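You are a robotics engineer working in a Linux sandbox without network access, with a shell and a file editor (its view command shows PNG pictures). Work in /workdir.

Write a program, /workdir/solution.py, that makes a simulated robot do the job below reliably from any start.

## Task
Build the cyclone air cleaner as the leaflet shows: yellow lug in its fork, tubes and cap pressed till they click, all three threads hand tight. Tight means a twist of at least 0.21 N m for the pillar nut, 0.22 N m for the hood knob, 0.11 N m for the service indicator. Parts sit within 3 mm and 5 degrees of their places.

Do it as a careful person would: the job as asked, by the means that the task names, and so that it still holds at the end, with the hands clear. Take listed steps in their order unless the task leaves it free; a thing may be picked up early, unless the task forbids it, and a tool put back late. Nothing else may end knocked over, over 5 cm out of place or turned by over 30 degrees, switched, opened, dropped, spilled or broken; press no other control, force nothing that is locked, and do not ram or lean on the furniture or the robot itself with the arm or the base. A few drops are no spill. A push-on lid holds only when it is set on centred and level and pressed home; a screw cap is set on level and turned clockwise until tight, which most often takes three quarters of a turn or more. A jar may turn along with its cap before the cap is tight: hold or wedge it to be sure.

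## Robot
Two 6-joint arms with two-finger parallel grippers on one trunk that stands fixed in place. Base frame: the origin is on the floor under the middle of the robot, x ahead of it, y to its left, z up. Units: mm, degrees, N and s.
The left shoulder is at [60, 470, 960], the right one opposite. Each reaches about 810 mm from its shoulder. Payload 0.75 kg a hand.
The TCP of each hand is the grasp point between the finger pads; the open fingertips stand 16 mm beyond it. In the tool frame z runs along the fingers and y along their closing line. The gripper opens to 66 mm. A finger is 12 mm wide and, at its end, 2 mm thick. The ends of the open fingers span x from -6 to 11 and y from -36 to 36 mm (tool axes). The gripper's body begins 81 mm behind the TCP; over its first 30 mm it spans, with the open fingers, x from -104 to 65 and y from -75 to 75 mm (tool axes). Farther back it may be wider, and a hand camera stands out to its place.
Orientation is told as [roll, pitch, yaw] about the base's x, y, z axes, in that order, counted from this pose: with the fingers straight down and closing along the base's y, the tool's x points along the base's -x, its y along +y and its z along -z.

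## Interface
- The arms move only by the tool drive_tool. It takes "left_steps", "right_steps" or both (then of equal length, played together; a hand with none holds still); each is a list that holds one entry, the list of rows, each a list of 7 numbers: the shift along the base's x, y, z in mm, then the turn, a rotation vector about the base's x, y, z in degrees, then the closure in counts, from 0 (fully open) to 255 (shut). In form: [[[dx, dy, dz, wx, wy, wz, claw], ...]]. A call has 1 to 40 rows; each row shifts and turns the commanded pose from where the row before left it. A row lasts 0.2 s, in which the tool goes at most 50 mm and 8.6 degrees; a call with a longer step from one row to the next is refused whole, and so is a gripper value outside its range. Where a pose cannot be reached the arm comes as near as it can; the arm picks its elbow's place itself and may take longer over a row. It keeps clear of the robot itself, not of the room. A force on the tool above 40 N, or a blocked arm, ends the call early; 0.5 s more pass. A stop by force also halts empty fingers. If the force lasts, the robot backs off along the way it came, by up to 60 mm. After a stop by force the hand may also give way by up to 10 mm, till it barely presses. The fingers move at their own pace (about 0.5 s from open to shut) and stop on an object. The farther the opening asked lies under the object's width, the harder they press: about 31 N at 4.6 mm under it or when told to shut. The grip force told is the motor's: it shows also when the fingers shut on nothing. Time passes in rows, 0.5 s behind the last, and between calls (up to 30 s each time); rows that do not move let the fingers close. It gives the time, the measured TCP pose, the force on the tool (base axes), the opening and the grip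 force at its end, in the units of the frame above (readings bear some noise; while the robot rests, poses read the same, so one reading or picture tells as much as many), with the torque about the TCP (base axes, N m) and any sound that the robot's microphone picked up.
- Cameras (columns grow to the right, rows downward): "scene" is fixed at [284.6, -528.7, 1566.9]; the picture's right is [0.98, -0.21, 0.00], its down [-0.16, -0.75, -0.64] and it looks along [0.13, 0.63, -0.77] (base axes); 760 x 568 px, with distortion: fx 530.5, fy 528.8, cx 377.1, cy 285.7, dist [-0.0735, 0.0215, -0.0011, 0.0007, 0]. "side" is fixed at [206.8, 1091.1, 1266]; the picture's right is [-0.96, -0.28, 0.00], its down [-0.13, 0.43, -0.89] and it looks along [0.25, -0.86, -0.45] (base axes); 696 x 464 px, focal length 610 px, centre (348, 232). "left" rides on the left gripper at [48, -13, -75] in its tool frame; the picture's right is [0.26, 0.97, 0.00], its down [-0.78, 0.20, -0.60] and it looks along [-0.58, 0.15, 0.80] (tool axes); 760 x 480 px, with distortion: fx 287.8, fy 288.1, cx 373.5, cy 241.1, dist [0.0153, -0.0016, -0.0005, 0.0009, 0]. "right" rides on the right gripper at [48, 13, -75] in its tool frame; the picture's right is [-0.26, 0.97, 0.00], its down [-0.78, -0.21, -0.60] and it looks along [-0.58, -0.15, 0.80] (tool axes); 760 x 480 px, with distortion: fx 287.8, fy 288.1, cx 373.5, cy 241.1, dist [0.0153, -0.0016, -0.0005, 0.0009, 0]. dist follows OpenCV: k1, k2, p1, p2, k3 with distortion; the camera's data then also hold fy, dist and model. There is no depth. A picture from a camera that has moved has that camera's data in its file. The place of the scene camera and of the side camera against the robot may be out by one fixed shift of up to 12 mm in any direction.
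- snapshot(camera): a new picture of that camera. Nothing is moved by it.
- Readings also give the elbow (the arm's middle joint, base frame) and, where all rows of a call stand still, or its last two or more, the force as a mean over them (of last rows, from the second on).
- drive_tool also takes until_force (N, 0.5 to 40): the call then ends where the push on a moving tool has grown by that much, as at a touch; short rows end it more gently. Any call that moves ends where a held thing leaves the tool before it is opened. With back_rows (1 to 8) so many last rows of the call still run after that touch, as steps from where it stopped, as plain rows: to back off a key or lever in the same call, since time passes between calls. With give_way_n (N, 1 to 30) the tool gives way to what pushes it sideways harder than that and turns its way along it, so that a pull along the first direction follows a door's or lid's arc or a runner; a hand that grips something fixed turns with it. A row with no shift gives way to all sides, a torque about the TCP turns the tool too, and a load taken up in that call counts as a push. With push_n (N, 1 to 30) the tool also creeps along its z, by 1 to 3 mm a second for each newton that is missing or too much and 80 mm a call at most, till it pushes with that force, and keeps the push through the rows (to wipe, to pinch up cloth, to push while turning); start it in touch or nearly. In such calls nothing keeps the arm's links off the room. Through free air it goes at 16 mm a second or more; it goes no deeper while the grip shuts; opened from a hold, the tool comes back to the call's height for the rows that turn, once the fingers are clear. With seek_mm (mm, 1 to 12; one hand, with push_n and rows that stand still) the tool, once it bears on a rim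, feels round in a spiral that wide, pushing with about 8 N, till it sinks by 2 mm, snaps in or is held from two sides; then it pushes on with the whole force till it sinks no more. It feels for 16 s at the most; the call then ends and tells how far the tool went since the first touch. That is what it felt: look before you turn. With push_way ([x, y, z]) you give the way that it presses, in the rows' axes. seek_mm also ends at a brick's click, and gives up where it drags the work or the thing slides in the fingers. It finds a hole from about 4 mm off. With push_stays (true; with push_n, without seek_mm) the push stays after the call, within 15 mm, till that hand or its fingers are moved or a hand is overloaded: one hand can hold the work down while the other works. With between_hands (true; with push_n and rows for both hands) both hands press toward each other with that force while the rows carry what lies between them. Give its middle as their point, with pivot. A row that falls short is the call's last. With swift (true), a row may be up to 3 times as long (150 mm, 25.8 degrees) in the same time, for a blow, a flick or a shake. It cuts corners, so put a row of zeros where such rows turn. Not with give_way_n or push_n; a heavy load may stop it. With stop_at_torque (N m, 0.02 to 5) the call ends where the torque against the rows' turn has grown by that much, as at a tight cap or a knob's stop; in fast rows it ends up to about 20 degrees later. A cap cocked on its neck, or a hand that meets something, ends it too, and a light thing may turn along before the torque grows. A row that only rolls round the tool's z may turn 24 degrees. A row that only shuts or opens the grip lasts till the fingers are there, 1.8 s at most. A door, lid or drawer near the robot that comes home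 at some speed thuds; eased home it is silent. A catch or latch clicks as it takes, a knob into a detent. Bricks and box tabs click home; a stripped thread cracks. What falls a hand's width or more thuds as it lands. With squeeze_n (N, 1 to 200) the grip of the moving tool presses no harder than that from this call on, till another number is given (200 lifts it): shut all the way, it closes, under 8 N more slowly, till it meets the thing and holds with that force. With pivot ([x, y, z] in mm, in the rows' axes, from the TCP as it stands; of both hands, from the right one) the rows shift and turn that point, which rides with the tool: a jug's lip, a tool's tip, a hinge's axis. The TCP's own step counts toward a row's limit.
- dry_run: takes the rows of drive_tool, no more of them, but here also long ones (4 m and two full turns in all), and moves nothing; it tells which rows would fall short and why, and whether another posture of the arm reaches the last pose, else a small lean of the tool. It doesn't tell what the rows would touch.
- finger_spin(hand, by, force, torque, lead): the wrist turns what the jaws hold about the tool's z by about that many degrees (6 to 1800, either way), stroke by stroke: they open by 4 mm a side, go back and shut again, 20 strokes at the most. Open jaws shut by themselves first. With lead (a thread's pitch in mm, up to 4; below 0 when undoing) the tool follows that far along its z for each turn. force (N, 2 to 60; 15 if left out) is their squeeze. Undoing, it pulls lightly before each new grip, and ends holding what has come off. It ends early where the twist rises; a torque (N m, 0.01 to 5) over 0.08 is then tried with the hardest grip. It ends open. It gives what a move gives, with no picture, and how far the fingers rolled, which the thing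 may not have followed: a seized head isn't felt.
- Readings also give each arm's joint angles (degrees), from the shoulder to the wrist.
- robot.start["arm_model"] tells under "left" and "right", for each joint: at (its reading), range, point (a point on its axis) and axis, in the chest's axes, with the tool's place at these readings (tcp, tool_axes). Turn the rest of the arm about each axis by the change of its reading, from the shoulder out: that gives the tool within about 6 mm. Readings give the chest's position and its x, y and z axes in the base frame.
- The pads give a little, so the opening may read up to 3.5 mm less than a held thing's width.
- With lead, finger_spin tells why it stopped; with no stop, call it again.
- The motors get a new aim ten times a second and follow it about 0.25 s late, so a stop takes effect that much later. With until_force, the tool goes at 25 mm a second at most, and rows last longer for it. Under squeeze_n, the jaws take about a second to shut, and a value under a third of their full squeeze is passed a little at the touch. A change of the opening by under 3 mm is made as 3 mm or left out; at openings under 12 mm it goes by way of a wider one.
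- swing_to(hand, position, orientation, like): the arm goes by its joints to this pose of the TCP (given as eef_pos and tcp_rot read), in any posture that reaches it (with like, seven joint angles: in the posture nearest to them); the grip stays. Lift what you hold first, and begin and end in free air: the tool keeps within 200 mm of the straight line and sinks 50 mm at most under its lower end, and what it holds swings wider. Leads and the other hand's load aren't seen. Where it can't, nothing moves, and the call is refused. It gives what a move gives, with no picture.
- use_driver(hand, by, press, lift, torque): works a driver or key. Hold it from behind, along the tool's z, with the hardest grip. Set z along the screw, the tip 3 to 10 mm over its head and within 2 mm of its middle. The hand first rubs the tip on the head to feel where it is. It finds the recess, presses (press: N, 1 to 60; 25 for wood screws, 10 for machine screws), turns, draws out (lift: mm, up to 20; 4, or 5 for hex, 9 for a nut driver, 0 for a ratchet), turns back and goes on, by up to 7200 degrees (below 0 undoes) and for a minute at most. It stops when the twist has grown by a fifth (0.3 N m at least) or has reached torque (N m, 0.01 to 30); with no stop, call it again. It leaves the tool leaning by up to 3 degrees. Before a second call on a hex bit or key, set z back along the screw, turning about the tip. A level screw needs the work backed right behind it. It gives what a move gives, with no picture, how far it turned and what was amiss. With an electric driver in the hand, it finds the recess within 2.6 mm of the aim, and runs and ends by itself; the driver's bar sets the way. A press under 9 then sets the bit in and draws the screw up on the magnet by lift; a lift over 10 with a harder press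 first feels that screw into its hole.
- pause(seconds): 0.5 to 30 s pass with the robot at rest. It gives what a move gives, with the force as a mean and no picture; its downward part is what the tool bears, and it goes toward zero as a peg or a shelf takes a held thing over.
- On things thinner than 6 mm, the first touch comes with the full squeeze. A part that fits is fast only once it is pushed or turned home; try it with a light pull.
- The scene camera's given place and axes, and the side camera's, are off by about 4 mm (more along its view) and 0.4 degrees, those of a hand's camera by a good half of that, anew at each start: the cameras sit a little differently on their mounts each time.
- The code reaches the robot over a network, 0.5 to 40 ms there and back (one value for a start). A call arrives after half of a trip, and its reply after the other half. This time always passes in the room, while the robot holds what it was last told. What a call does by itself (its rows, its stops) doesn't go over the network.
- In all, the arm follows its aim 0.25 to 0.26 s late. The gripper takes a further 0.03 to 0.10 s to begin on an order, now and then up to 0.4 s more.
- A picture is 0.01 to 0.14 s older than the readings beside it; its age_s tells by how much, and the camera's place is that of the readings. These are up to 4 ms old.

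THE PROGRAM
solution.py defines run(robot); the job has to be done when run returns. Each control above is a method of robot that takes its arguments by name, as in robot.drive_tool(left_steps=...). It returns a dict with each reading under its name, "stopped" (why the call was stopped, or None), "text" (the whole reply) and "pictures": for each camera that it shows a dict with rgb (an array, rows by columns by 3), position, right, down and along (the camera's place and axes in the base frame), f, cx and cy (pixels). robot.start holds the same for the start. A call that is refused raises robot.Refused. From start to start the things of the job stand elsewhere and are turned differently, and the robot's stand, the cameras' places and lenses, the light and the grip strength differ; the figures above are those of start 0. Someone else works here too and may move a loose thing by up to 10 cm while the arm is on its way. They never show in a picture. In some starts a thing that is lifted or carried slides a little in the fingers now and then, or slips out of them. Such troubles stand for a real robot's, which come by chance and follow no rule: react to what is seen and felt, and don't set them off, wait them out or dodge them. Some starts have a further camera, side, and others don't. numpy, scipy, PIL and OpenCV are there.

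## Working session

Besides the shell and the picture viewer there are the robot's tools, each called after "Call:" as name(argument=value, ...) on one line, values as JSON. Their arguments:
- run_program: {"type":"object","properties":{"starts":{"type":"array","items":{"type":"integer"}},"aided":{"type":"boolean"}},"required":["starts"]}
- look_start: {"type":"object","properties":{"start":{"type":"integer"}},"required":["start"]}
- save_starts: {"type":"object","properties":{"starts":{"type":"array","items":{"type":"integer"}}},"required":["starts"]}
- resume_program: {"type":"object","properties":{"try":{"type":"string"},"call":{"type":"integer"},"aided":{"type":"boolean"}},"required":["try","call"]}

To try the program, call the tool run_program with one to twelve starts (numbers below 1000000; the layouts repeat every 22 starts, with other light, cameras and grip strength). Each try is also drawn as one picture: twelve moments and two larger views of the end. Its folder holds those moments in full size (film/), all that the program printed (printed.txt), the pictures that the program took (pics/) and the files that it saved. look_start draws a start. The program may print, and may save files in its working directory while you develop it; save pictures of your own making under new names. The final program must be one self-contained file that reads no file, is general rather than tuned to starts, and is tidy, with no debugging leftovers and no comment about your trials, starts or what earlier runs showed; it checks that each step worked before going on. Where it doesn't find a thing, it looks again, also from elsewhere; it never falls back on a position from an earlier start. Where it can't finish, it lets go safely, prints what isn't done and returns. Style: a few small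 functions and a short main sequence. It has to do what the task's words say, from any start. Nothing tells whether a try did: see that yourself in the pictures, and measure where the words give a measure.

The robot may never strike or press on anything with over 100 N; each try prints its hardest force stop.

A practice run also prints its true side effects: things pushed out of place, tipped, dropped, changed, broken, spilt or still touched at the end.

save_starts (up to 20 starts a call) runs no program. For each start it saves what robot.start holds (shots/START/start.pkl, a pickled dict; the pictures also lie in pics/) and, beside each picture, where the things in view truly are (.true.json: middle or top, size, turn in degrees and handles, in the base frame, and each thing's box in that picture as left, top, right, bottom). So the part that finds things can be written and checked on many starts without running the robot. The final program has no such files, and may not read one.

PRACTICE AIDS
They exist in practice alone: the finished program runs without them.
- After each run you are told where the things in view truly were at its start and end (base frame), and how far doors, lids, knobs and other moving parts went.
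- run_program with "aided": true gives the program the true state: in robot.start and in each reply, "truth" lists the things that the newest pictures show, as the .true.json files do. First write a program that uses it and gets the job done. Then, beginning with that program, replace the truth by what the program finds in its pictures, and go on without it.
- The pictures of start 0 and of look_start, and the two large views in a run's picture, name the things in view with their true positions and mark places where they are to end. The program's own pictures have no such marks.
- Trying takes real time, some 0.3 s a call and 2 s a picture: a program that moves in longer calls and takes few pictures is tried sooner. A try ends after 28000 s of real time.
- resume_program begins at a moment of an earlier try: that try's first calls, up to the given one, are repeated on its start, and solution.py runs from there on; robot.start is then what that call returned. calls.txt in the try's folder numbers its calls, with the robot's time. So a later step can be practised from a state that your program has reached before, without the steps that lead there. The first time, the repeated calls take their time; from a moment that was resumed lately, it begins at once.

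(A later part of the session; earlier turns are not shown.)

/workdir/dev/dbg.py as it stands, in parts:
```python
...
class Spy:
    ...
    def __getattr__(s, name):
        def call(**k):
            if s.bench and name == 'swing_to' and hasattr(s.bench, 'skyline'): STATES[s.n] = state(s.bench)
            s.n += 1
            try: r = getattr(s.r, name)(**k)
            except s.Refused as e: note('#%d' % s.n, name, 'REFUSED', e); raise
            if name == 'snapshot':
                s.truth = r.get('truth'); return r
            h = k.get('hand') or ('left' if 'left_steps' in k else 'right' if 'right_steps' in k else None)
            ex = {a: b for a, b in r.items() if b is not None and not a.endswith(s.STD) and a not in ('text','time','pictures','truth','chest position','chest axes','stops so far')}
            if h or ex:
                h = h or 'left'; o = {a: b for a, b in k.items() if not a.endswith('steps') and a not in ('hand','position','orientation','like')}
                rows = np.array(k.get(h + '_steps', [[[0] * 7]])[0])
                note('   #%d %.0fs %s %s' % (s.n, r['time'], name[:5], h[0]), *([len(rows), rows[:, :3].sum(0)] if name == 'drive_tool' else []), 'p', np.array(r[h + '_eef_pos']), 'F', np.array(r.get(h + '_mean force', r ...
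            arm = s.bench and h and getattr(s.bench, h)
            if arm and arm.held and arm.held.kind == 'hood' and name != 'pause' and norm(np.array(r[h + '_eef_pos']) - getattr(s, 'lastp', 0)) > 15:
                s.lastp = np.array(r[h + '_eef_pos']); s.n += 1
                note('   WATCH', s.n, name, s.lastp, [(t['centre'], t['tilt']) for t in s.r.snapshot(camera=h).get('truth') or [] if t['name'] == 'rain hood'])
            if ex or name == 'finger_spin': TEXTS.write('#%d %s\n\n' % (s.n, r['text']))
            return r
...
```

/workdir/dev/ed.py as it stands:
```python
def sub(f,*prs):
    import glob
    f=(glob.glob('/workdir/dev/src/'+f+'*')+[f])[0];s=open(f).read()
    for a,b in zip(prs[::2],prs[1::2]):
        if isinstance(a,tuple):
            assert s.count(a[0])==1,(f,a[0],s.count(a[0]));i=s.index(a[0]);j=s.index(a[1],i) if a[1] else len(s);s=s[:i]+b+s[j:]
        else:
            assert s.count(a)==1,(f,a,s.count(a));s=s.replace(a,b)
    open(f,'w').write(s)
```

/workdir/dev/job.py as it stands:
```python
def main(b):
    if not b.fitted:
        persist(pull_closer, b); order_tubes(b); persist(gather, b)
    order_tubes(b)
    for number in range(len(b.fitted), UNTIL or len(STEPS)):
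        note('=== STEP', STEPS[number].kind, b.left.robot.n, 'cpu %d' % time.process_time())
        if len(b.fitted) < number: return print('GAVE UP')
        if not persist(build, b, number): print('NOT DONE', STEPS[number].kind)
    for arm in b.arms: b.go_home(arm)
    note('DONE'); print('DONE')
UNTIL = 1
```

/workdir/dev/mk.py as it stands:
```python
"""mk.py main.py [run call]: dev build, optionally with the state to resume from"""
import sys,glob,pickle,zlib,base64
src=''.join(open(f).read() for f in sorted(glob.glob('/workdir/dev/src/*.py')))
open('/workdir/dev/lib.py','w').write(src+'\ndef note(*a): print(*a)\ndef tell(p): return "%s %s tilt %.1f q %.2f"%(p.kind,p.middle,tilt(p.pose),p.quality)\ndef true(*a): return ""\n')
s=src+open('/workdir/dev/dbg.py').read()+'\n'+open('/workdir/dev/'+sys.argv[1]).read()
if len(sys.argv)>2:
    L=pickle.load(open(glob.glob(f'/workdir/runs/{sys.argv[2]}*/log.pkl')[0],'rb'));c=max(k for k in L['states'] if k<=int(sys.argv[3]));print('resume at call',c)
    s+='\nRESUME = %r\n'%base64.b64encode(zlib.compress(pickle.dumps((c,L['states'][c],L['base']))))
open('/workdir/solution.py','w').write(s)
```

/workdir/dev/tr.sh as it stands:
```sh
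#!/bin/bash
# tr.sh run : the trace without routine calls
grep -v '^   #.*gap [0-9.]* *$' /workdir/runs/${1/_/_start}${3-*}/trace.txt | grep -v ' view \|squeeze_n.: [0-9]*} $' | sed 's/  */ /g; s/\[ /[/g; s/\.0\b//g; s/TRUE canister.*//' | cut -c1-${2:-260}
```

Call:
resume_program(try="054_start138", call=160, aided=true)

```text
start 138: the program ran to its end; ended at 378 s after 111 calls; force stops 0; side effects: none; picture: runs/056_start138/film.png
truly, at the start (base frame, mm): cleaner canister middle [522.0, 196.0, 794.0], turned -74.0 degrees; safety element middle [420.0, 405.0, 769.0], turned 65.0 degrees; main element middle [434.0, 546.0, 782.0], turned 19.0 degrees; sealing washer middle [333.0, -150.0, 768.0], turned -89.0 degrees; cyclone head middle [615.0, 507.0, 786.0], turned 80.0 degrees; rain hood middle [548.0, -61.0, 758.0], turned -90.0 degrees; pillar nut middle [442.0, 58.0, 752.0], turned -69.0 degrees; hood knob middle [573.0, -243.0, 751.0], turned -20.0 degrees; service indicator middle [481.0, -263.0, 754.0], turned 74.0 degrees; transit cap middle [345.0, -316.0, 747.0], turned 135.0 degrees; swirl tube middle [279.0, -17.0, 752.0], turned -176.0 degrees; swirl tube middle [271.0, 62.0, 752.0], turned -3.0 degrees; swirl tube middle [358.0, 201.0, 752.0], turned -55.0 degrees; swirl tube middle [352.0, 287.0, 752.0], turned -99.0 degrees; swirl tube middle [375.0, 85.0, 752.0], turned -72.0 degrees; swirl tube middle [618.0, -179.0, 753.0], turned 144.0 degrees
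truly, at the end (base frame, mm): cleaner canister middle [495.0, 227.0, 794.0], turned -71.0 degrees; safety element middle [420.0, 405.0, 769.0], turned 65.0 degrees; main element middle [434.0, 546.0, 782.0], turned 19.0 degrees; sealing washer middle [333.0, -150.0, 768.0], turned -89.0 degrees; cyclone head middle [615.0, 507.0, 786.0], turned 80.0 degrees; rain hood middle [548.0, -61.0, 758.0], turned -90.0 degrees; pillar nut middle [528.0, 615.0, 751.0], turned 21.0 degrees; hood knob middle [573.0, -243.0, 751.0], turned -20.0 degrees; service indicator middle [481.0, -263.0, 754.0], turned 74.0 degrees; transit cap middle [535.0, 124.0, 798.0], turned -71.0 degrees; swirl tube middle [279.0, -17.0, 752.0], turned -176.0 degrees; swirl tube middle [271.0, 62.0, 752.0], turned -3.0 degrees; swirl tube middle [492.0, 446.0, 752.0], turned -169.0 degrees; swirl tube middle [352.0, 287.0, 752.0], turned -99.0 degrees; swirl tube middle [370.0, 88.0, 752.0], turned -76.0 degrees; swirl tube middle [618.0, -179.0, 753.0], turned 144.0 degrees
DONE
```

```bash
cd /workdir/dev; ./tr.sh 056_138 330 | sed 's/\(in hand q [0-9. ]*\)\[.*\] cap \[/\1 cap [/' | cut -c1-170 | head -50
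```

```text
SEARCH cap [444.9 121.7 751. ] tilt 172.6 yaw 179.3 q 0.49 TRUE cap [444, 123, 750] yaw 118 tilt 173
=== STEP cap 173 cpu 18
FETCH cap [444.9 121.7 751. ] tilt 172.6 yaw 179.3 q 0.49 cost inf lean 0
PARK tube [358.9 200.8 754.4] tilt 90.9 yaw -147.9 q 0.51 left cost 8.1 lean 105 skew 0 ends 0 [492. 466.7 754.1] tilt 90
 flips 0.67 0.35 0.35
 hover q 0.67 [0.1 0.7 -0.8] TRUE tube [358, 201, 752] yaw -55 tilt 90
 gap 24.1 grasp off [-0.4 0.1 -1. -0. -0.1 -0.1]
 inland [34.5 -28.9 50. ] gain 33
in hand q 0.37 0.37 [-0.2 0.4 -0. 0. -0.1 0. ] [-0.2 0.4 -0. 0. -0.2 0. ] tube [500.3 443.6 796.4] tilt 89.9 yaw 2.8 q 0.37 TRUE tube [497, 446, 796] yaw -169 tilt 90
 flip in hand 0.37 0.21
 down [0. -0.1 -0.9 0. -0.1 -0. ] [-3.1 0.7 2.8]
FETCH cap [444.9 121.7 751. ] tilt 172.6 yaw 179.3 q 0.49 cost inf lean 0
PARK cap [444.9 121.7 751. ] tilt 172.6 yaw 179.3 q 0.49 left cost 20.2 lean 135 skew 0 ends 0 [317.3 631.2 764.9] tilt 90
 flips 0.57 0.24 0.23
 hover q 0.57 [1.2 -0. 0.9] TRUE cap [444, 123, 750] yaw 118 tilt 173
 gap 47.5 grasp off [1.7 0.9 -0.1 -0.5 0.5 0.2]
in hand q 0.60 0.62  cap [317.6 625. 803.4] tilt 89.8 yaw 143.8 q 0.60 TRUE cap [313, 625, 805] yaw 170 tilt 90
 flip in hand 0.60 0.62
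 down [-0.2 -0.1 -0.9 -0.2 0.2 -0. ] [-1.6 -1.7 0.3]
FETCH cap [315.8 623.9 764. ] tilt 89.8 yaw 43.3 q 0.49 cost 18.5 lean 38
PARK cap [315.8 623.9 764. ] tilt 89.8 yaw 43.3 q 0.49 left cost 8.9 lean 90 skew 0 ends 0 [314.7 616.8 764.9] tilt 90
 flips 0.63 0.64 0.64
 hover q 0.63 [-9.8 3.5 -0.5] TRUE cap [302, 626, 764] yaw 169 tilt 90
 gap 47.2 grasp off [0.2 -1.3 0. 0. 0.1 0.2]
 inland [95. 0. 50.] gain 92
in hand q 0.36 0.59  cap [317.9 624.8 801.4] tilt 89 yaw -89.5 q 0.59 TRUE cap [313, 626, 802] yaw -9 tilt 90
 flip in hand 0.59 0.23
 down [1.4 1.4 0.1 0.2 -0.5 0.2] [0.3 0.3 1.2]
FETCH cap [317.3 625.4 765.1] tilt 89.8 yaw -160.4 q 0.49 cost 3 lean 45
 flips 0.65 0.26 0.26
 hover q 0.65 [-3.6 2.8 -2. ] TRUE cap [310, 629, 764] yaw -9 tilt 90
 gap 47.2 grasp off [0.4 -0.5 -1.4 0.1 -0.2 -0.1]
 inland [95. 0. 50.] gain 84
in hand q 0.44 0.48  cap [536.3 119.4 850.5] tilt 1.2 yaw -141 q 0.44 TRUE cap [536, 120, 849] yaw -73 tilt 1
 flip in hand 0.44 0.19
 follow canister q 0.40 [0.4 2.8 0.5]
 lowered [1.1 1.1 2. 0.2 -0. -0. ] wanted 0 [-6.7 6.5 8. ] 47.2
 #258 365s drive l 6 [-2.9 1.1 -7.3] p [532.9 131.9 801.5] F [0. -0. 17.] Mz -0.01 gap 47.2 {'heard': 'snap'}
 pressed 32 [0.2 -0.4 16.6] -1.8 snap
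 follow canister q 0.55 [-0.3 0.5 -0. ]
SEATED? cap [534.5 122.7 798.5] tilt 0.1 yaw -71.1 q 0.55 [-0.2 0.7 0. 0.1 0.1 0. ] TRUE cap [535, 124, 798] yaw -71 tilt 0
DONE
```

```bash
cd /workdir/dev; export OMP_NUM_THREADS=1 OPENBLAS_NUM_THREADS=1; sed -i 's/^UNTIL = 1/UNTIL = None/' job.py; python - <<'E'
from ed import sub
sub('/workdir/dev/dbg.py', ("            arm = s.bench and h and getattr","            if ex or name == 'finger_spin'"), "")
E
python mk.py job.py
```

```text
(no output)
```

Call:
run_program(starts=[135,137,140,144,122,123,124,125,126,127,128,129], aided=true)

```text
start 135: the program ran to its end; ended at 1579 s after 1296 calls; force stops 1, the hardest at 40 N; side effects: none; picture: runs/057_start135/film.png
truly, at the start (base frame, mm): cleaner canister middle [621.0, 195.0, 794.0], turned -88.0 degrees; safety element middle [453.0, 316.0, 769.0], turned -60.0 degrees; main element middle [441.0, 619.0, 782.0], turned 173.0 degrees; sealing washer middle [446.0, -90.0, 760.0], turned -74.0 degrees; cyclone head middle [636.0, 464.0, 786.0], turned 85.0 degrees; rain hood middle [665.0, -65.0, 758.0], turned -90.0 degrees; pillar nut middle [502.0, -293.0, 751.0], turned 2.0 degrees; hood knob middle [580.0, -301.0, 751.0], turned 72.0 degrees; service indicator middle [497.0, -153.0, 773.0], turned -13.0 degrees; transit cap middle [659.0, -220.0, 747.0], turned 31.0 degrees; swirl tube middle [374.0, 18.0, 752.0], turned -142.0 degrees; swirl tube middle [434.0, 189.0, 752.0], turned -104.0 degrees; swirl tube middle [422.0, 127.0, 752.0], turned 45.0 degrees; swirl tube middle [369.0, 86.0, 752.0], turned 67.0 degrees; swirl tube middle [582.0, -5.0, 752.0], turned -5.0 degrees; swirl tube middle [479.0, 134.0, 753.0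], turned -114.0 degrees
truly, at the end (base frame, mm): cleaner canister middle [510.0, 246.0, 794.0], turned -84.0 degrees; safety element middle [514.0, 246.0, 777.0], turned -65.0 degrees; main element middle [514.0, 246.0, 790.0], turned 133.0 degrees; sealing washer middle [513.0, 246.0, 834.0], turned -15.0 degrees; cyclone head middle [509.0, 245.0, 864.0], turned -84.0 degrees; rain hood middle [514.0, 245.0, 914.0], turned 36.0 degrees; pillar nut middle [513.0, 246.0, 890.0], turned -24.0 degrees; hood knob middle [513.0, 246.0, 943.0], turned -163.0 degrees; service indicator middle [501.0, 359.0, 799.0], turned -127.0 degrees; transit cap middle [525.0, 137.0, 798.0], turned 43.0 degrees; swirl tube middle [476.0, 218.0, 877.0], turned -155.0 degrees; swirl tube middle [557.0, 227.0, 877.0], turned 88.0 degrees; swirl tube middle [509.0, 293.0, 877.0], turned 103.0 degrees; swirl tube middle [552.0, 274.0, 877.0], turned 99.0 degrees; swirl tube middle [471.0, 265.0, 877.0], turned -35.0 degrees; swirl tube middle [518.0, 199.0, 877.0], turned -148.0 degrees
DONE

start 137: the program ran to its end; ended at 1634 s after 1362 calls; force stops 0; side effects: none; picture: runs/057_start137/film.png
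truly, at the start (base frame, mm): cleaner canister middle [537.0, 150.0, 794.0], turned -90.0 degrees; safety element middle [399.0, 415.0, 769.0], turned 126.0 degrees; main element middle [377.0, 266.0, 782.0], turned -23.0 degrees; sealing washer middle [383.0, -200.0, 768.0], turned -90.0 degrees; cyclone head middle [630.0, 482.0, 786.0], turned -121.0 degrees; rain hood middle [615.0, -115.0, 758.0], turned -90.0 degrees; pillar nut middle [502.0, -223.0, 750.0], turned 49.0 degrees; hood knob middle [574.0, -314.0, 751.0], turned -13.0 degrees; service indicator middle [327.0, -305.0, 754.0], turned -14.0 degrees; transit cap middle [642.0, -255.0, 747.0], turned -50.0 degrees; swirl tube middle [653.0, 114.0, 752.0], turned 125.0 degrees; swirl tube middle [370.0, 3.0, 752.0], turned -90.0 degrees; swirl tube middle [401.0, 103.0, 752.0], turned -158.0 degrees; swirl tube middle [353.0, 67.0, 752.0], turned -13.0 degrees; swirl tube middle [423.0, 22.0, 753.0], turned -125.0 degrees; swirl tube middle [317.0, -51.0, 753.0], turned 16.0 degrees
truly, at the end (base frame, mm): cleaner canister middle [467.0, 324.0, 794.0], turned -96.0 degrees; safety element middle [471.0, 324.0, 777.0], turned 108.0 degrees; main element middle [471.0, 324.0, 790.0], turned -14.0 degrees; sealing washer middle [470.0, 324.0, 834.0], turned 42.0 degrees; cyclone head middle [466.0, 325.0, 864.0], turned -96.0 degrees; rain hood middle [470.0, 324.0, 914.0], turned -48.0 degrees; pillar nut middle [470.0, 324.0, 890.0], turned 80.0 degrees; hood knob middle [470.0, 324.0, 943.0], turned -155.0 degrees; service indicator middle [482.0, 436.0, 799.0], turned 43.0 degrees; transit cap middle [459.0, 215.0, 798.0], turned 34.0 degrees; swirl tube middle [476.0, 371.0, 877.0], turned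 117.0 degrees; swirl tube middle [433.0, 352.0, 877.0], turned 159.0 degrees; swirl tube middle [514.0, 343.0, 877.0], turned 97.0 degrees; swirl tube middle [509.0, 296.0, 877.0], turned -74.0 degrees; swirl tube middle [428.0, 305.0, 877.0], turned -157.0 degrees
Trouble: the hood slipped out of the fingers.
DONE

start 140: the program ran to its end; ended at 1596 s after 1292 calls; force stops 0; side effects: none; picture: runs/057_start140/film.png
truly, at the start (base frame, mm): cleaner canister middle [579.0, 225.0, 794.0], turned -74.0 degrees; safety element middle [367.0, 458.0, 769.0], turned 131.0 degrees; main element middle [401.0, 588.0, 782.0], turned 51.0 degrees; sealing washer middle [412.0, -207.0, 760.0], turned -85.0 degrees; cyclone head middle [610.0, 512.0, 786.0], turned -17.0 degrees; rain hood middle [615.0, -65.0, 758.0], turned -90.0 degrees; pillar nut middle [313.0, -2.0, 751.0], turned -166.0 degrees; hood knob middle [606.0, -238.0, 751.0], turned -150.0 degrees; service indicator middle [335.0, -66.0, 754.0], turned 4.0 degrees; transit cap middle [512.0, -315.0, 747.0], turned 106.0 degrees; swirl tube middle [506.0, -16.0, 752.0], turned 16.0 degrees; swirl tube middle [332.0, -119.0, 752.0], turned 173.0 degrees; swirl tube middle [421.0, 78.0, 752.0], turned 35.0 degrees; swirl tube middle [363.0, 159.0, 752.0], turned -131.0 degrees; swirl tube middle [496.0, -131.0, 753.0], turned 165.0 degrees; swirl tube middle [322.0, -214.0, 753.0], turned 94.0 degrees
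truly, at the end (base frame, mm): cleaner canister middle [505.0, 269.0, 794.0], turned -79.0 degrees; safety element middle [508.0, 269.0, 777.0], turned 102.0 degrees; main element middle [508.0, 269.0, 790.0], turned -7.0 degrees; sealing washer middle [508.0, 270.0, 834.0], turned -145.0 degrees; cyclone head middle [504.0, 268.0, 864.0], turned -80.0 degrees; rain hood middle [508.0, 269.0, 914.0], turned 57.0 degrees; pillar nut middle [508.0, 269.0, 890.0], turned 16.0 degrees; hood knob middle [508.0, 269.0, 943.0], turned 41.0 degrees; service indicator middle [487.0, 380.0, 799.0], turned 42.0 degrees; transit cap middle [528.0, 161.0, 798.0], turned 96.0 degrees; swirl tube middle [545.0, 299.0, 877.0], turned 88.0 degrees; swirl tube middle [472.0, 239.0, 877.0], turned -128.0 degrees; swirl tube middle [517.0, 222.0, 877.0], turned -108.0 degrees; swirl tube middle [553.0, 252.0, 877.0], turned 92.0 degrees; swirl tube middle [464.0, 285.0, 877.0], turned 149.0 degrees; swirl tube middle [501.0, 315.0, 877.0], turned 128.0 degrees
DONE

start 144: the program ran to its end; ended at 1763 s after 1414 calls; force stops 0; side effects: none; picture: runs/057_start144/film.png
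truly, at the start (base frame, mm): cleaner canister middle [567.0, 196.0, 794.0], turned 101.0 degrees; safety element middle [367.0, 411.0, 769.0], turned -49.0 degrees; main element middle [431.0, 537.0, 782.0], turned -25.0 degrees; sealing washer middle [383.0, -150.0, 768.0], turned -90.0 degrees; cyclone head middle [602.0, 481.0, 786.0], turned 14.0 degrees; rain hood middle [593.0, -76.0, 758.0], turned -90.0 degrees; pillar nut middle [447.0, -150.0, 803.0], turned -90.0 degrees; hood knob middle [513.0, -270.0, 751.0], turned 137.0 degrees; service indicator middle [446.0, -294.0, 754.0], turned 165.0 degrees; transit cap middle [527.0, -213.0, 747.0], turned -161.0 degrees; swirl tube middle [375.0, 116.0, 752.0], turned 43.0 degrees; swirl tube middle [325.0, -93.0, 753.0], turned -38.0 degrees; swirl tube middle [386.0, -284.0, 752.0], turned 87.0 degrees; swirl tube middle [419.0, 208.0, 752.0], turned 32.0 degrees; swirl tube middle [603.0, -215.0, 752.0], turned 141.0 degrees; swirl tube middle [388.0, 71.0, 752.0], turned 70.0 degrees
truly, at the end (base frame, mm): cleaner canister middle [493.0, 262.0, 794.0], turned 100.0 degrees; safety element middle [489.0, 262.0, 777.0], turned -71.0 degrees; main element middle [489.0, 263.0, 790.0], turned -64.0 degrees; sealing washer middle [489.0, 262.0, 834.0], turned -163.0 degrees; cyclone head middle [495.0, 262.0, 864.0], turned 100.0 degrees; rain hood middle [489.0, 261.0, 914.0], turned -111.0 degrees; pillar nut middle [490.0, 262.0, 890.0], turned -177.0 degrees; hood knob middle [490.0, 262.0, 943.0], turned -129.0 degrees; service indicator middle [510.0, 151.0, 799.0], turned -49.0 degrees; transit cap middle [470.0, 370.0, 798.0], turned 19.0 degrees; swirl tube middle [499.0, 215.0, 877.0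], turned -97.0 degrees; swirl tube middle [454.0, 231.0, 877.0], turned -118.0 degrees; swirl tube middle [482.0, 308.0, 877.0], turned 118.0 degrees; swirl tube middle [534.0, 245.0, 877.0], turned 83.0 degrees; swirl tube middle [446.0, 277.0, 877.0], turned 3.0 degrees; swirl tube middle [526.0, 292.0, 877.0], turned -7.0 degrees
Trouble: the indicator slipped out of the fingers.
DONE

start 122: the program ran to its end; ended at 2108 s after 1489 calls; force stops 0; side effects: cy tube on the floor; picture: runs/057_start122/film.png
truly, at the start (base frame, mm): cleaner canister middle [567.0, 196.0, 794.0], turned 101.0 degrees; safety element middle [367.0, 411.0, 769.0], turned -49.0 degrees; main element middle [431.0, 537.0, 782.0], turned -25.0 degrees; sealing washer middle [383.0, -150.0, 768.0], turned -90.0 degrees; cyclone head middle [602.0, 481.0, 786.0], turned 14.0 degrees; rain hood middle [593.0, -76.0, 758.0], turned -90.0 degrees; pillar nut middle [447.0, -150.0, 803.0], turned -90.0 degrees; hood knob middle [513.0, -270.0, 751.0], turned 137.0 degrees; service indicator middle [446.0, -294.0, 754.0], turned 165.0 degrees; transit cap middle [527.0, -213.0, 747.0], turned -161.0 degrees; swirl tube middle [375.0, 116.0, 752.0], turned 43.0 degrees; swirl tube middle [325.0, -93.0, 753.0], turned -38.0 degrees; swirl tube middle [386.0, -284.0, 752.0], turned 87.0 degrees; swirl tube middle [419.0, 208.0, 752.0], turned 32.0 degrees; swirl tube middle [603.0, -215.0, 752.0], turned 141.0 degrees; swirl tube middle [388.0, 71.0, 752.0], turned 70.0 degrees
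truly, at the end (base frame, mm): cleaner canister middle [503.0, 258.0, 794.0], turned 102.0 degrees; safety element middle [501.0, 258.0, 777.0], turned -69.0 degrees; main element middle [501.0, 257.0, 790.0], turned -63.0 degrees; sealing washer middle [500.0, 258.0, 834.0], turned -98.0 degrees; cyclone head middle [505.0, 258.0, 864.0], turned 102.0 degrees; rain hood middle [593.0, -76.0, 758.0], turned -90.0 degrees; pillar nut middle [501.0, 257.0, 890.0], turned -142.0 degrees; hood knob middle [513.0, -270.0, 751.0], turned 137.0 degrees; service indicator middle [524.0, 147.0, 799.0], turned -149.0 degrees; transit cap middle [478.0, 365.0, 798.0], turned 21.0 degrees; swirl tube middle [510.0, 211.0, 877.0], turned -105.0 degrees; swirl tube middle [456.0, 110.0, 12.0], turned -68.0 degrees; swirl tube middle [386.0, -284.0, 752.0], turned 87.0 degrees; swirl tube middle [545.0, 243.0, 877.0], turned 86.0 degrees; swirl tube middle [603.0, -215.0, 752.0], turned 141.0 degrees; swirl tube middle [535.0, 289.0, 877.0], turned 12.0 degrees
Trouble: the tube is nowhere to be seen.
Trouble: the tube is nowhere to be seen.
Trouble: the tube is nowhere to be seen.
Trouble: the tube is nowhere to be seen.
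Trouble: the tube is nowhere to be seen.
Trouble: the tube is nowhere to be seen.
Trouble: the tube is nowhere to be seen.
NOT DONE tube
GAVE UP

start 123: the program ran to its end; ended at 1482 s after 1224 calls; force stops 0; side effects: none; picture: runs/057_start123/film.png
truly, at the start (base frame, mm): cleaner canister middle [600.0, 209.0, 794.0], turned 129.0 degrees; safety element middle [365.0, 405.0, 769.0], turned -82.0 degrees; main element middle [405.0, 604.0, 782.0], turned -167.0 degrees; sealing washer middle [383.0, -150.0, 768.0], turned -90.0 degrees; cyclone head middle [640.0, 574.0, 786.0], turned -27.0 degrees; rain hood middle [597.0, -67.0, 758.0], turned -90.0 degrees; pillar nut middle [412.0, -303.0, 751.0], turned -171.0 degrees; hood knob middle [318.0, -30.0, 751.0], turned 39.0 degrees; service indicator middle [352.0, -276.0, 754.0], turned 12.0 degrees; transit cap middle [522.0, -240.0, 747.0], turned -65.0 degrees; swirl tube middle [316.0, 54.0, 752.0], turned -89.0 degrees; swirl tube middle [597.0, -272.0, 752.0], turned 110.0 degrees; swirl tube middle [401.0, 127.0, 752.0], turned 134.0 degrees; swirl tube middle [409.0, 294.0, 752.0], turned 116.0 degrees; swirl tube middle [623.0, -193.0, 753.0], turned -72.0 degrees; swirl tube middle [391.0, 53.0, 752.0], turned -86.0 degrees
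truly, at the end (base frame, mm): cleaner canister middle [517.0, 388.0, 794.0], turned 132.0 degrees; safety element middle [515.0, 386.0, 777.0], turned -79.0 degrees; main element middle [515.0, 387.0, 790.0], turned 166.0 degrees; sealing washer middle [515.0, 386.0, 834.0], turned -156.0 degrees; cyclone head middle [519.0, 389.0, 864.0], turned 132.0 degrees; rain hood middle [515.0, 385.0, 914.0], turned -5.0 degrees; pillar nut middle [515.0, 386.0, 890.0], turned -48.0 degrees; hood knob middle [515.0, 386.0, 943.0], turned 145.0 degrees; service indicator middle [590.0, 302.0, 799.0], turned -140.0 degrees; transit cap middle [442.0, 469.0, 798.0], turned 59.0 degrees; swirl tube middle [547.0, 351.0, 877.0], turned -75.0 degrees; swirl tube middle [469.0, 376.0, 877.0], turned -133.0 degrees; swirl tube middle [561.0, 396.0, 877.0], turned 105.0 degrees; swirl tube middle [530.0, 431.0, 877.0], turned 106.0 degrees; swirl tube middle [484.0, 421.0, 877.0], turned 112.0 degrees; swirl tube middle [501.0, 341.0, 877.0], turned -96.0 degrees
DONE

start 124: the program ran to its end; ended at 1884 s after 1511 calls; force stops 0; side effects: none; picture: runs/057_start124/film.png
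truly, at the start (base frame, mm): cleaner canister middle [435.0, 191.0, 794.0], turned -87.0 degrees; safety element middle [634.0, 119.0, 769.0], turned 54.0 degrees; main element middle [367.0, 515.0, 782.0], turned 18.0 degrees; sealing washer middle [388.0, -190.0, 760.0], turned -110.0 degrees; cyclone head middle [653.0, 384.0, 786.0], turned 102.0 degrees; rain hood middle [562.0, -204.0, 758.0], turned -88.0 degrees; pillar nut middle [598.0, -77.0, 751.0], turned -168.0 degrees; hood knob middle [485.0, -379.0, 751.0], turned -132.0 degrees; service indicator middle [283.0, -253.0, 759.0], turned 179.0 degrees; transit cap middle [380.0, -425.0, 747.0], turned 17.0 degrees; swirl tube middle [558.0, -344.0, 752.0], turned 113.0 degrees; swirl tube middle [459.0, -152.0, 752.0], turned -3.0 degrees; swirl tube middle [258.0, -102.0, 752.0], turned -145.0 degrees; swirl tube middle [273.0, -22.0, 752.0], turned 125.0 degrees; swirl tube middle [266.0, 62.0, 753.0], turned -7.0 degrees; swirl tube middle [279.0, -304.0, 753.0], turned 144.0 degrees
truly, at the end (base frame, mm): cleaner canister middle [430.0, 197.0, 794.0], turned -88.0 degrees; safety element middle [433.0, 197.0, 777.0], turned 135.0 degrees; main element middle [433.0, 197.0, 790.0], turned -31.0 degrees; sealing washer middle [432.0, 197.0, 834.0], turned -59.0 degrees; cyclone head middle [428.0, 196.0, 864.0], turned -89.0 degrees; rain hood middle [433.0, 196.0, 914.0], turned 15.0 degrees; pillar nut middle [433.0, 197.0, 890.0], turned 85.0 degrees; hood knob middle [433.0, 197.0, 943.0], turned 41.0 degrees; service indicator middle [430.0, 310.0, 799.0], turned 24.0 degrees; transit cap middle [436.0, 87.0, 798.0], turned -20.0 degrees; swirl tube middle [392.0, 219.0, 877.0],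 turned -164.0 degrees; swirl tube middle [393.0, 172.0, 877.0], turned 152.0 degrees; swirl tube middle [474.0, 220.0, 877.0], turned 163.0 degrees; swirl tube middle [434.0, 149.0, 877.0], turned -97.0 degrees; swirl tube middle [474.0, 173.0, 877.0], turned 19.0 degrees; swirl tube middle [433.0, 243.0, 877.0], turned 59.0 degrees
Trouble: the nut is not in its place.
DONE

start 125: the program ran to its end; ended at 1895 s after 1542 calls; force stops 0; side effects: none; picture: runs/057_start125/film.png
truly, at the start (base frame, mm): cleaner canister middle [566.0, 105.0, 794.0], turned 172.0 degrees; safety element middle [423.0, 552.0, 769.0], turned 156.0 degrees; main element middle [387.0, 434.0, 782.0], turned -100.0 degrees; sealing washer middle [427.0, -249.0, 760.0], turned -105.0 degrees; cyclone head middle [581.0, 369.0, 786.0], turned 149.0 degrees; rain hood middle [587.0, -94.0, 758.0], turned -93.0 degrees; pillar nut middle [666.0, -241.0, 751.0], turned -138.0 degrees; hood knob middle [430.0, -350.0, 751.0], turned 148.0 degrees; service indicator middle [322.0, -101.0, 754.0], turned 172.0 degrees; transit cap middle [524.0, -361.0, 747.0], turned 141.0 degrees; swirl tube middle [331.0, 105.0, 752.0], turned -78.0 degrees; swirl tube middle [385.0, -92.0, 773.0], turned -90.0 degrees; swirl tube middle [608.0, -326.0, 752.0], turned -136.0 degrees; swirl tube middle [417.0, 244.0, 752.0], turned -50.0 degrees; swirl tube middle [318.0, -289.0, 752.0], turned -70.0 degrees; swirl tube middle [329.0, 34.0, 753.0], turned 31.0 degrees
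truly, at the end (base frame, mm): cleaner canister middle [396.0, 178.0, 794.0], turned 172.0 degrees; safety element middle [395.0, 175.0, 777.0], turned 108.0 degrees; main element middle [394.0, 174.0, 790.0], turned -129.0 degrees; cyclone head middle [397.0, 179.0, 864.0], turned 172.0 degrees; rain hood middle [396.0, 175.0, 914.0], turned -119.0 degrees; pillar nut middle [395.0, 175.0, 890.0], turned -41.0 degrees; hood knob middle [395.0, 175.0, 943.0], turned -153.0 degrees; service indicator middle [507.0, 159.0, 799.0], turned 76.0 degrees; transit cap middle [286.0, 190.0, 798.0], turned 130.0 degrees; swirl tube middle [414.0, 131.0, 877.0], turned -106.0 degrees; swirl tube middle [443.0, 168.0, 877.0], turned 155.0 degrees; swirl tube middle [378.0, 218.0, 877.0], turned 160.0 degrees; swirl tube middle [367.0, 137.0, 877.0], turned -116.0 degrees; swirl tube middle [349.0, 181.0, 877.0], turned -8.0 degrees; swirl tube middle [425.0, 212.0, 877.0], turned 76.0 degrees
Trouble: the tube slipped out of the fingers.
Trouble: the tube does not go in.
Trouble: the tube slipped out of the fingers.
Trouble: the hood slipped out of the fingers.
DONE

start 126: the program ran to its end; ended at 1584 s after 1313 calls; force stops 0; side effects: none; picture: runs/057_start126/film.png
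truly, at the start (base frame, mm): cleaner canister middle [621.0, 259.0, 794.0], turned 73.0 degrees; safety element middle [456.0, 319.0, 769.0], turned -27.0 degrees; main element middle [384.0, 678.0, 782.0], turned 115.0 degrees; sealing washer middle [425.0, -150.0, 760.0], turned -89.0 degrees; cyclone head middle [679.0, 624.0, 786.0], turned 21.0 degrees; rain hood middle [593.0, -18.0, 758.0], turned 173.0 degrees; pillar nut middle [625.0, -166.0, 751.0], turned -82.0 degrees; hood knob middle [366.0, -183.0, 769.0], turned 147.0 degrees; service indicator middle [475.0, -242.0, 754.0], turned 71.0 degrees; transit cap middle [550.0, -155.0, 747.0], turned -90.0 degrees; swirl tube middle [418.0, 171.0, 752.0], turned -92.0 degrees; swirl tube middle [335.0, 112.0, 752.0], turned 25.0 degrees; swirl tube middle [570.0, -212.0, 752.0], turned -155.0 degrees; swirl tube middle [396.0, 246.0, 752.0], turned 89.0 degrees; swirl tube middle [363.0, 321.0, 752.0], turned -137.0 degrees; swirl tube middle [622.0, -225.0, 752.0], turned -108.0 degrees
truly, at the end (base frame, mm): cleaner canister middle [535.0, 310.0, 794.0], turned 71.0 degrees; safety element middle [532.0, 312.0, 777.0], turned -25.0 degrees; main element middle [533.0, 311.0, 790.0], turned 66.0 degrees; sealing washer middle [532.0, 312.0, 834.0], turned -153.0 degrees; cyclone head middle [538.0, 309.0, 864.0], turned 70.0 degrees; rain hood middle [533.0, 311.0, 914.0], turned -77.0 degrees; pillar nut middle [533.0, 311.0, 890.0], turned 91.0 degrees; hood knob middle [533.0, 311.0, 943.0], turned 175.0 degrees; service indicator middle [495.0, 205.0, 799.0], turned -133.0 degrees; transit cap middle [569.0, 415.0, 798.0], turned -143.0 degrees; swirl tube middle [518.0, 267.0, 877.0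], turned -122.0 degrees; swirl tube middle [580.0, 319.0, 877.0], turned 103.0 degrees; swirl tube middle [487.0, 303.0, 877.0], turned -136.0 degrees; swirl tube middle [564.0, 275.0, 877.0], turned -94.0 degrees; swirl tube middle [549.0, 355.0, 877.0], turned 102.0 degrees; swirl tube middle [503.0, 347.0, 877.0], turned -70.0 degrees
DONE

start 127: the program ran to its end; ended at 1604 s after 1345 calls; force stops 0; side effects: none; picture: runs/057_start127/film.png
truly, at the start (base frame, mm): cleaner canister middle [532.0, 265.0, 794.0], turned -89.0 degrees; safety element middle [363.0, 316.0, 769.0], turned 3.0 degrees; main element middle [336.0, 607.0, 782.0], turned -118.0 degrees; sealing washer middle [333.0, -150.0, 768.0], turned -90.0 degrees; cyclone head middle [605.0, 543.0, 786.0], turned -169.0 degrees; rain hood middle [560.0, -47.0, 758.0], turned -90.0 degrees; pillar nut middle [281.0, -101.0, 751.0], turned 156.0 degrees; hood knob middle [385.0, -317.0, 766.0], turned 95.0 degrees; service indicator middle [479.0, -305.0, 754.0], turned -124.0 degrees; transit cap middle [367.0, -320.0, 747.0], turned 138.0 degrees; swirl tube middle [355.0, 224.0, 752.0], turned -109.0 degrees; swirl tube middle [532.0, -211.0, 752.0], turned -120.0 degrees; swirl tube middle [452.0, -204.0, 752.0], turned 8.0 degrees; swirl tube middle [301.0, 58.0, 752.0], turned 79.0 degrees; swirl tube middle [655.0, 119.0, 752.0], turned -119.0 degrees; swirl tube middle [286.0, -265.0, 752.0], turned 149.0 degrees
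truly, at the end (base frame, mm): cleaner canister middle [470.0, 326.0, 794.0], turned -91.0 degrees; safety element middle [473.0, 327.0, 777.0], turned -6.0 degrees; main element middle [473.0, 327.0, 790.0], turned -169.0 degrees; sealing washer middle [473.0, 326.0, 834.0], turned -9.0 degrees; cyclone head middle [469.0, 327.0, 864.0], turned -91.0 degrees; rain hood middle [474.0, 326.0, 914.0], turned 21.0 degrees; pillar nut middle [473.0, 326.0, 890.0], turned 60.0 degrees; hood knob middle [473.0, 326.0, 943.0], turned 109.0 degrees; service indicator middle [474.0, 439.0, 799.0], turned 68.0 degrees; transit cap middle [472.0, 216.0, 798.0], turned 61.0 degrees; swirl tube middle [514.0, 303.0, 877.0], turned -69.0 degrees; swirl tube middle [433.0, 351.0, 877.0], turned 175.0 degrees; swirl tube middle [433.0, 304.0, 877.0], turned -129.0 degrees; swirl tube middle [515.0, 350.0, 877.0], turned 82.0 degrees; swirl tube middle [473.0, 280.0, 877.0], turned -79.0 degrees; swirl tube middle [474.0, 374.0, 877.0], turned 122.0 degrees
DONE

start 128: the program ran to its end; ended at 1774 s after 1455 calls; force stops 1, the hardest at 40 N; side effects: none; picture: runs/057_start128/film.png
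truly, at the start (base frame, mm): cleaner canister middle [604.0, 131.0, 794.0], turned 76.0 degrees; safety element middle [386.0, 254.0, 769.0], turned 74.0 degrees; main element middle [431.0, 470.0, 782.0], turned 94.0 degrees; sealing washer middle [434.0, -307.0, 760.0], turned -92.0 degrees; cyclone head middle [603.0, 413.0, 786.0], turned -101.0 degrees; rain hood middle [612.0, -177.0, 758.0], turned -88.0 degrees; pillar nut middle [559.0, -368.0, 751.0], turned -170.0 degrees; hood knob middle [623.0, -309.0, 751.0], turned 138.0 degrees; service indicator middle [367.0, -44.0, 754.0], turned 75.0 degrees; transit cap middle [577.0, -306.0, 747.0], turned 11.0 degrees; swirl tube middle [349.0, 70.0, 752.0], turned -159.0 degrees; swirl tube middle [392.0, -386.0, 752.0], turned -152.0 degrees; swirl tube middle [368.0, 142.0, 752.0], turned 56.0 degrees; swirl tube middle [422.0, 108.0, 752.0], turned 102.0 degrees; swirl tube middle [330.0, -239.0, 753.0], turned 168.0 degrees; swirl tube middle [456.0, -389.0, 753.0], turned 3.0 degrees
truly, at the end (base frame, mm): cleaner canister middle [471.0, 199.0, 794.0], turned 63.0 degrees; safety element middle [469.0, 199.0, 777.0], turned 75.0 degrees; main element middle [468.0, 199.0, 790.0], turned 63.0 degrees; sealing washer middle [468.0, 199.0, 834.0], turned -157.0 degrees; cyclone head middle [473.0, 197.0, 864.0], turned 64.0 degrees; rain hood middle [468.0, 200.0, 914.0], turned -81.0 degrees; pillar nut middle [468.0, 200.0, 890.0], turned -16.0 degrees; hood knob middle [468.0, 200.0, 943.0], turned -27.0 degrees; service indicator middle [417.0, 99.0, 799.0], turned -132.0 degrees; transit cap middle [518.0, 298.0, 798.0], turned 25.0 degrees; swirl tube middle [515.0, 202.0, 877.0], turned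 89.0 degrees; swirl tube middle [421.0, 196.0, 877.0], turned -145.0 degrees; swirl tube middle [448.0, 157.0, 877.0], turned -111.0 degrees; swirl tube middle [495.0, 160.0, 877.0], turned -105.0 degrees; swirl tube middle [489.0, 241.0, 877.0], turned 51.0 degrees; swirl tube middle [442.0, 238.0, 877.0], turned 81.0 degrees
Trouble: the safety element slipped out of the fingers.
DONE

start 129: the program ran to its end; ended at 2013 s after 1630 calls; force stops 0; side effects: none; picture: runs/057_start129/film.png
truly, at the start (base frame, mm): cleaner canister middle [541.0, 172.0, 794.0], turned 1.0 degrees; safety element middle [383.0, 315.0, 769.0], turned 134.0 degrees; main element middle [510.0, 559.0, 782.0], turned -169.0 degrees; sealing washer middle [383.0, -250.0, 768.0], turned -98.0 degrees; cyclone head middle [550.0, 395.0, 786.0], turned -81.0 degrees; rain hood middle [615.0, -165.0, 758.0], turned -90.0 degrees; pillar nut middle [476.0, -361.0, 760.0], turned -71.0 degrees; hood knob middle [517.0, -32.0, 751.0], turned 77.0 degrees; service indicator middle [422.0, -398.0, 754.0], turned -54.0 degrees; transit cap middle [565.0, -295.0, 747.0], turned 11.0 degrees; swirl tube middle [411.0, 14.0, 752.0], turned -67.0 degrees; swirl tube middle [328.0, 178.0, 752.0], turned 41.0 degrees; swirl tube middle [561.0, -387.0, 752.0], turned -145.0 degrees; swirl tube middle [615.0, -369.0, 752.0], turned 94.0 degrees; swirl tube middle [614.0, -38.0, 753.0], turned 154.0 degrees; swirl tube middle [502.0, -88.0, 752.0], turned -5.0 degrees
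truly, at the end (base frame, mm): cleaner canister middle [459.0, 192.0, 794.0], turned 1.0 degrees; safety element middle [459.0, 195.0, 777.0], turned 124.0 degrees; main element middle [458.0, 195.0, 790.0], turned 51.0 degrees; sealing washer middle [458.0, 196.0, 834.0], turned 15.0 degrees; cyclone head middle [460.0, 190.0, 864.0], turned 0.0 degrees; rain hood middle [459.0, 195.0, 914.0], turned -151.0 degrees; pillar nut middle [459.0, 195.0, 890.0], turned -89.0 degrees; hood knob middle [459.0, 195.0, 943.0], turned 140.0 degrees; service indicator middle [346.0, 193.0, 799.0], turned -115.0 degrees; transit cap middle [569.0, 198.0, 798.0], turned 82.0 degrees; swirl tube middle [506.0, 195.0, 877.0], turned 84.0 degrees; swirl tube middle [483.0, 154.0, 877.0], turned -107.0 degrees; swirl tube middle [412.0, 194.0, 877.0], turned -158.0 degrees; swirl tube middle [436.0, 235.0, 877.0], turned 135.0 degrees; swirl tube middle [483.0, 236.0, 877.0], turned 48.0 degrees; swirl tube middle [436.0, 154.0, 877.0], turned -63.0 degrees
DONE
```

```bash
cd /workdir/dev; S='s/\(in hand q [0-9. ]*\)\[.*\] \([a-z ]*\) \[\(.*\)TRUE/\1 \2 [\3TRUE/'; ./tr.sh 057_122 400 | sed "$S" | cut -c1-190 | grep -B32 -m1 -A2 "TROUBLE"; echo ======; ./tr.sh 057_124 400 | sed "$S" | cut -c1-190 | grep -B8 -m1 -A8 "TROUBLE"
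```

```text
 gap 24.1 grasp off [1. -0.5 -0.7 0.2 0.4 -0. ]
 inland [42.3 -15.4 50. ] gain 34
in hand q 0.64 0.65  tube [512.7 211.5 925.3] tilt 0.7 yaw 51.4 q 0.64 TRUE tube [510, 213, 926] yaw -106 tilt 1
 flip in hand 0.64 0.25
 follow head q 0.54 [0.3 -0.7 0.3]
 lowered [0.7 -0.9 1.4 0.4 -0.7 -0.1] wanted -6 [-1.1 -1.3 7.8] 24.1
 #776 938s drive l 6 [-1.4 0.6 -6.7] p [506.3 205.4 890.4] F [-2. 1. 23.] Mz 0.02 gap 24.1 {'heard': 'snap'}
 pressed 38 [-1.9 1.5 22.8] -1.2 snap
 follow head q 0.52 [0.2 1. 0. ]
SEATED? tube [512.9 211.1 875.9] tilt 0.1 yaw 101.4 q 0.60 [0.3 -1.3 0.1 -0.1 -0. -0. ] TRUE tube [510, 212, 877] yaw -106 tilt 0
=== STEP tube 788 cpu 170
FETCH tube [389.8 69.8 752.2] tilt 90 yaw -112.8 q 0.46 cost 7.7 lean 75
 flips 0.60 0.28 0.29
 hover q 0.60 [0.5 0.7 -0.4] TRUE tube [388, 71, 752] yaw 70 tilt 90
 gap 24.6 grasp off [0. -1.5 -0.1 -0.2 -0.4 0. ]
 inland [42.3 15.4 50. ] gain 23
in hand q 0.28 0.32  tube [539.8 287.9 928.5] tilt 1.1 yaw -98.7 q 0.28 TRUE tube [536, 289, 930] yaw 12 tilt 1
 flip in hand 0.28 0.23
 follow head q 0.29 [0.4 -0.4 7.7]
 lowered [1.2 -0.5 0.5 -0.8 0.1 0.4] wanted -6 [0.6 1.8 7.5] 24.6
 #814 983s drive l 6 [-1.1 0.8 -6.6] p [535.6 294.2 891.8] F [1. 1. 17.] Mz -0.06 gap 24.4 {'heard': 'snap'}
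 pressed 32 [0.8 0.7 17.3] -1.1 snap
 follow head q 0.59 [-0.3 -0.9 0.3]
SEATED? tube [538.4 287.9 875.5] tilt 0 yaw 101.7 q 0.71 [0.9 0.8 -0.3 -0. 0. -0. ] TRUE tube [535, 289, 877] yaw 12 tilt 0
=== STEP tube 827 cpu 171
FETCH tube [326.5 -93.2 752.2] tilt 90 yaw 60.9 q 0.35 cost 14.4 lean 52
 flips 0.49 0.26 0.26
 hover q 0.49 [1. -1.1 0.8] TRUE tube [325, -93, 753] yaw -38 tilt 90
 gap 0 grasp off [5. 3.7 -6.1 0. 0.1 -0.5]
 #841 1013s drive l 1 [0. 0. 0.] p [321.4 -85.4 761.6] F [-2. 3. 6.] Mz 0.19 gap 35.8 {'heard': 'thud, thud'}
SEARCH tube [397.7 -152.5 770.2] tilt 89.7 yaw -13.2 q 0.17 TRUE tube [386, -284, 752] yaw 87 tilt 90
SEARCH ALL tube [461.7 -151.3 766.2] tilt 90.5 yaw 152.9 q 0.12
TROUBLE the tube is nowhere to be seen
SEARCH tube [396.7 -148.8 770.2] tilt 89.6 yaw 6.3 q 0.16 TRUE tube [386, -284, 752] yaw 87 tilt 90
SEARCH ALL tube [461.9 -152.4 770.5] tilt 88.6 yaw 17.9 q 0.11
======
 lowered [0.6 -4. 6. -0.4 -0.6 -0.1] wanted 1 [-1.3 -0.9 7.6] 6.8
in hand q 0.06 0.06  nut [438.4 186.4 909.9] tilt 0.7 yaw -48.2 q 0.06 TRUE nut [442, 192, 866] yaw 72 tilt 47
 lowered [0.8 -3.5 0.5 -0.3 -0.3 -0.1] wanted -4 [-1.5 -1.2 6.3] 6.8
 catch 2.3 [1.9 -1.2 -2.9]
 follow canister q 0.51 [0.8 0.3 0.1]
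SEATED? nut [440.3 191.1 891.4] tilt 0.1 yaw -87.8 q 0.08 [0.8 -0.3 -0. -0. 0. -0. ] TRUE nut [423, 190, 846] yaw -143 tilt 66
 follow canister q 0.47 [-0.4 0.2 0.1]
SEATED? nut [438.3 191. 891.2] tilt 0.1 yaw -87.7 q 0.08 [-0.8 -0.5 -0.3 -0. 0.1 -0. ] TRUE nut [423, 190, 846] yaw -143 tilt 66
TROUBLE the nut is not in its place
SEARCH nut [257.5 287.7 759. ] tilt 105.7 yaw -89.3 q 0.20 TRUE nut [423, 190, 846] yaw -143 tilt 66
SEARCH ALL nut [425.5 189. 848.1] tilt 68.2 yaw -5.7 q 0.39
FETCH nut [425.5 189. 848.1] tilt 68.2 yaw -5.7 q 0.39 cost inf lean 0
PARK nut [425.5 189. 848.1] tilt 68.2 yaw -5.7 q 0.39 left cost 5.7 lean 38 skew 0 ends 0 [556. 480. 740.8] tilt 0
 hover q 0.48 [0.9 -0.1 1.1] TRUE nut [423, 190, 846] yaw -143 tilt 66
 gap 28.8 grasp off [-1.5 0.1 0.8 0.1 0.1 0.1]
in hand q 0.26 0.28  nut [558.7 480.4 838.1] tilt 0.8 yaw -109.9 q 0.26 TRUE nut [557, 480, 834] yaw 91 tilt 4
 down [-0.1 -1.1 3.1 -0.4 0.1 -0.3] [-6.4 0.4 9.1]
```

```bash
cd /workdir/dev; S='s/\(in hand q [0-9. ]*\)\[.*\] \([a-z ]*\) \[\(.*\)TRUE/\1 \2 [\3TRUE/'; ./tr.sh 057_125 400 | sed "$S" | cut -c1-170 | grep -B7 -A3 "TROUBLE" | head -60; grep -h "swung" /workdir/runs/057_*/trace.txt | head
```

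```text
=== STEP tube 830 cpu 178
FETCH tube [388.9 -93.2 771.4] tilt 0.4 yaw -0.1 q 0.56 cost 1.6 lean 30
 flips 0.69 0.37 0.40
 hover q 0.69 [1.9 0.1 -0.1] TRUE tube [385, -92, 773] yaw -90 tilt 0
 gap 25.8 grasp off [1. 0.6 0.5 0.1 0.1 -0.1]
 inland [53.6 45. 50. ] gain 46
 #843 1008s drive l 8 [53.4 49.9 14.1] p [395.6 -84.4 824.6] F [1. 2. 0.] Mz -0.03 gap 0 {'stopped': 'stopped in row 1 (left hand): the held thing left the tool; the comm
TROUBLE the tube slipped out of the fingers
SEARCH tube [388.7 -93.9 771. ] tilt 0.6 yaw -0.1 q 0.50 TRUE tube [385, -93, 773] yaw -112 tilt 0
FETCH tube [388.7 -93.9 771. ] tilt 0.6 yaw -0.1 q 0.50 cost 1.6 lean 30
 flips 0.68 0.35 0.40
--
in hand q 0.46 0.40  tube [386.1 212.5 894.7] tilt 0.5 yaw -80.3 q 0.46 TRUE tube [380, 222, 897] yaw 124 tilt 22
 lowered [-0. -0.8 13.4 -0.5 0.2 0.2] wanted 11 [-4.4 3.5 13.7] 24.2
in hand q 0.47 0.39  tube [392.2 211.5 895.9] tilt 0.8 yaw -80.5 q 0.47 TRUE tube [386, 221, 898] yaw 124 tilt 22
 lowered [0.1 -1.2 13.6 -0.5 -0. 0.2] wanted 11 [-0.8 2.2 7.2] 24.2
in hand q 0.47 0.28  tube [389.6 215.1 895.2] tilt 0.8 yaw -80.3 q 0.47 TRUE tube [383, 225, 897] yaw 124 tilt 22
 lowered [0.6 -0.3 12.5 -0.4 -0.1 0.4] wanted 8 [-4.5 4.2 11.7] 24.2
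in hand q 0.48 0.28  tube [389.9 209.2 894.2] tilt 0.8 yaw -80 q 0.48 TRUE tube [383, 219, 896] yaw 125 tilt 23
TROUBLE the tube does not go in
 inland [45. 0. 50.] gain 41
 #1200 1435s swing l p [486. 539.8 826. ] F [-2. -1. -0.] Mz -0.02 gap 0 {'stopped': 'stopped (left hand): the held thing left the tool; the commanded pose is now the mea
TROUBLE the tube slipped out of the fingers
SEARCH tube [441.8 542.1 751.7] tilt 89.9 yaw 156.5 q 0.53 TRUE tube [437, 543, 752] yaw 85 tilt 90
FETCH tube [441.8 542.1 751.7] tilt 89.9 yaw 156.5 q 0.53 cost 5.6 lean 75
 flips 0.57 0.25 0.25
--
 gap 33.3 grasp off [0.6 0.4 -0.3 -0.3 0.1 0.2]
in hand q 0.71 0.71  hood [421. -94.5 818.6] tilt 1.2 yaw -100 q 0.71 TRUE hood [417, -93, 820] yaw 165 tilt 1
 down [-0.4 -0.4 0.3 0. 0. -0.3] [-2.2 -3.2 5.6]
FETCH hood [418.6 -97.5 774.5] tilt 0 yaw -100.3 q 0.76 cost 1.1 lean 30
 hover q 0.73 [0.9 1.4 -0. ] TRUE hood [415, -95, 776] yaw 165 tilt 0
 gap 35 grasp off [0.7 -0.2 0.1 -0.1 -0.3 0. ]
 #1285 1586s swing l p [453.6 28.3 1085.8] F [0. -2. -2.] Mz 0.01 gap 0 {'stopped': 'stopped (left hand): the held thing left the tool; the commanded pose is now the meas
TROUBLE the hood slipped out of the fingers
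SEARCH hood [472.4 3.7 766.8] tilt 7.5 yaw -0.2 q 0.63 TRUE hood [468, 5, 769] yaw 169 tilt 8
FETCH hood [472.4 3.7 766.8] tilt 7.5 yaw -0.2 q 0.63 cost 1.4 lean 20
 hover q 0.75 [0.1 -0.5 0. ] TRUE hood [468, 5, 769] yaw 169 tilt 8
  swung 9 q 0.55
```

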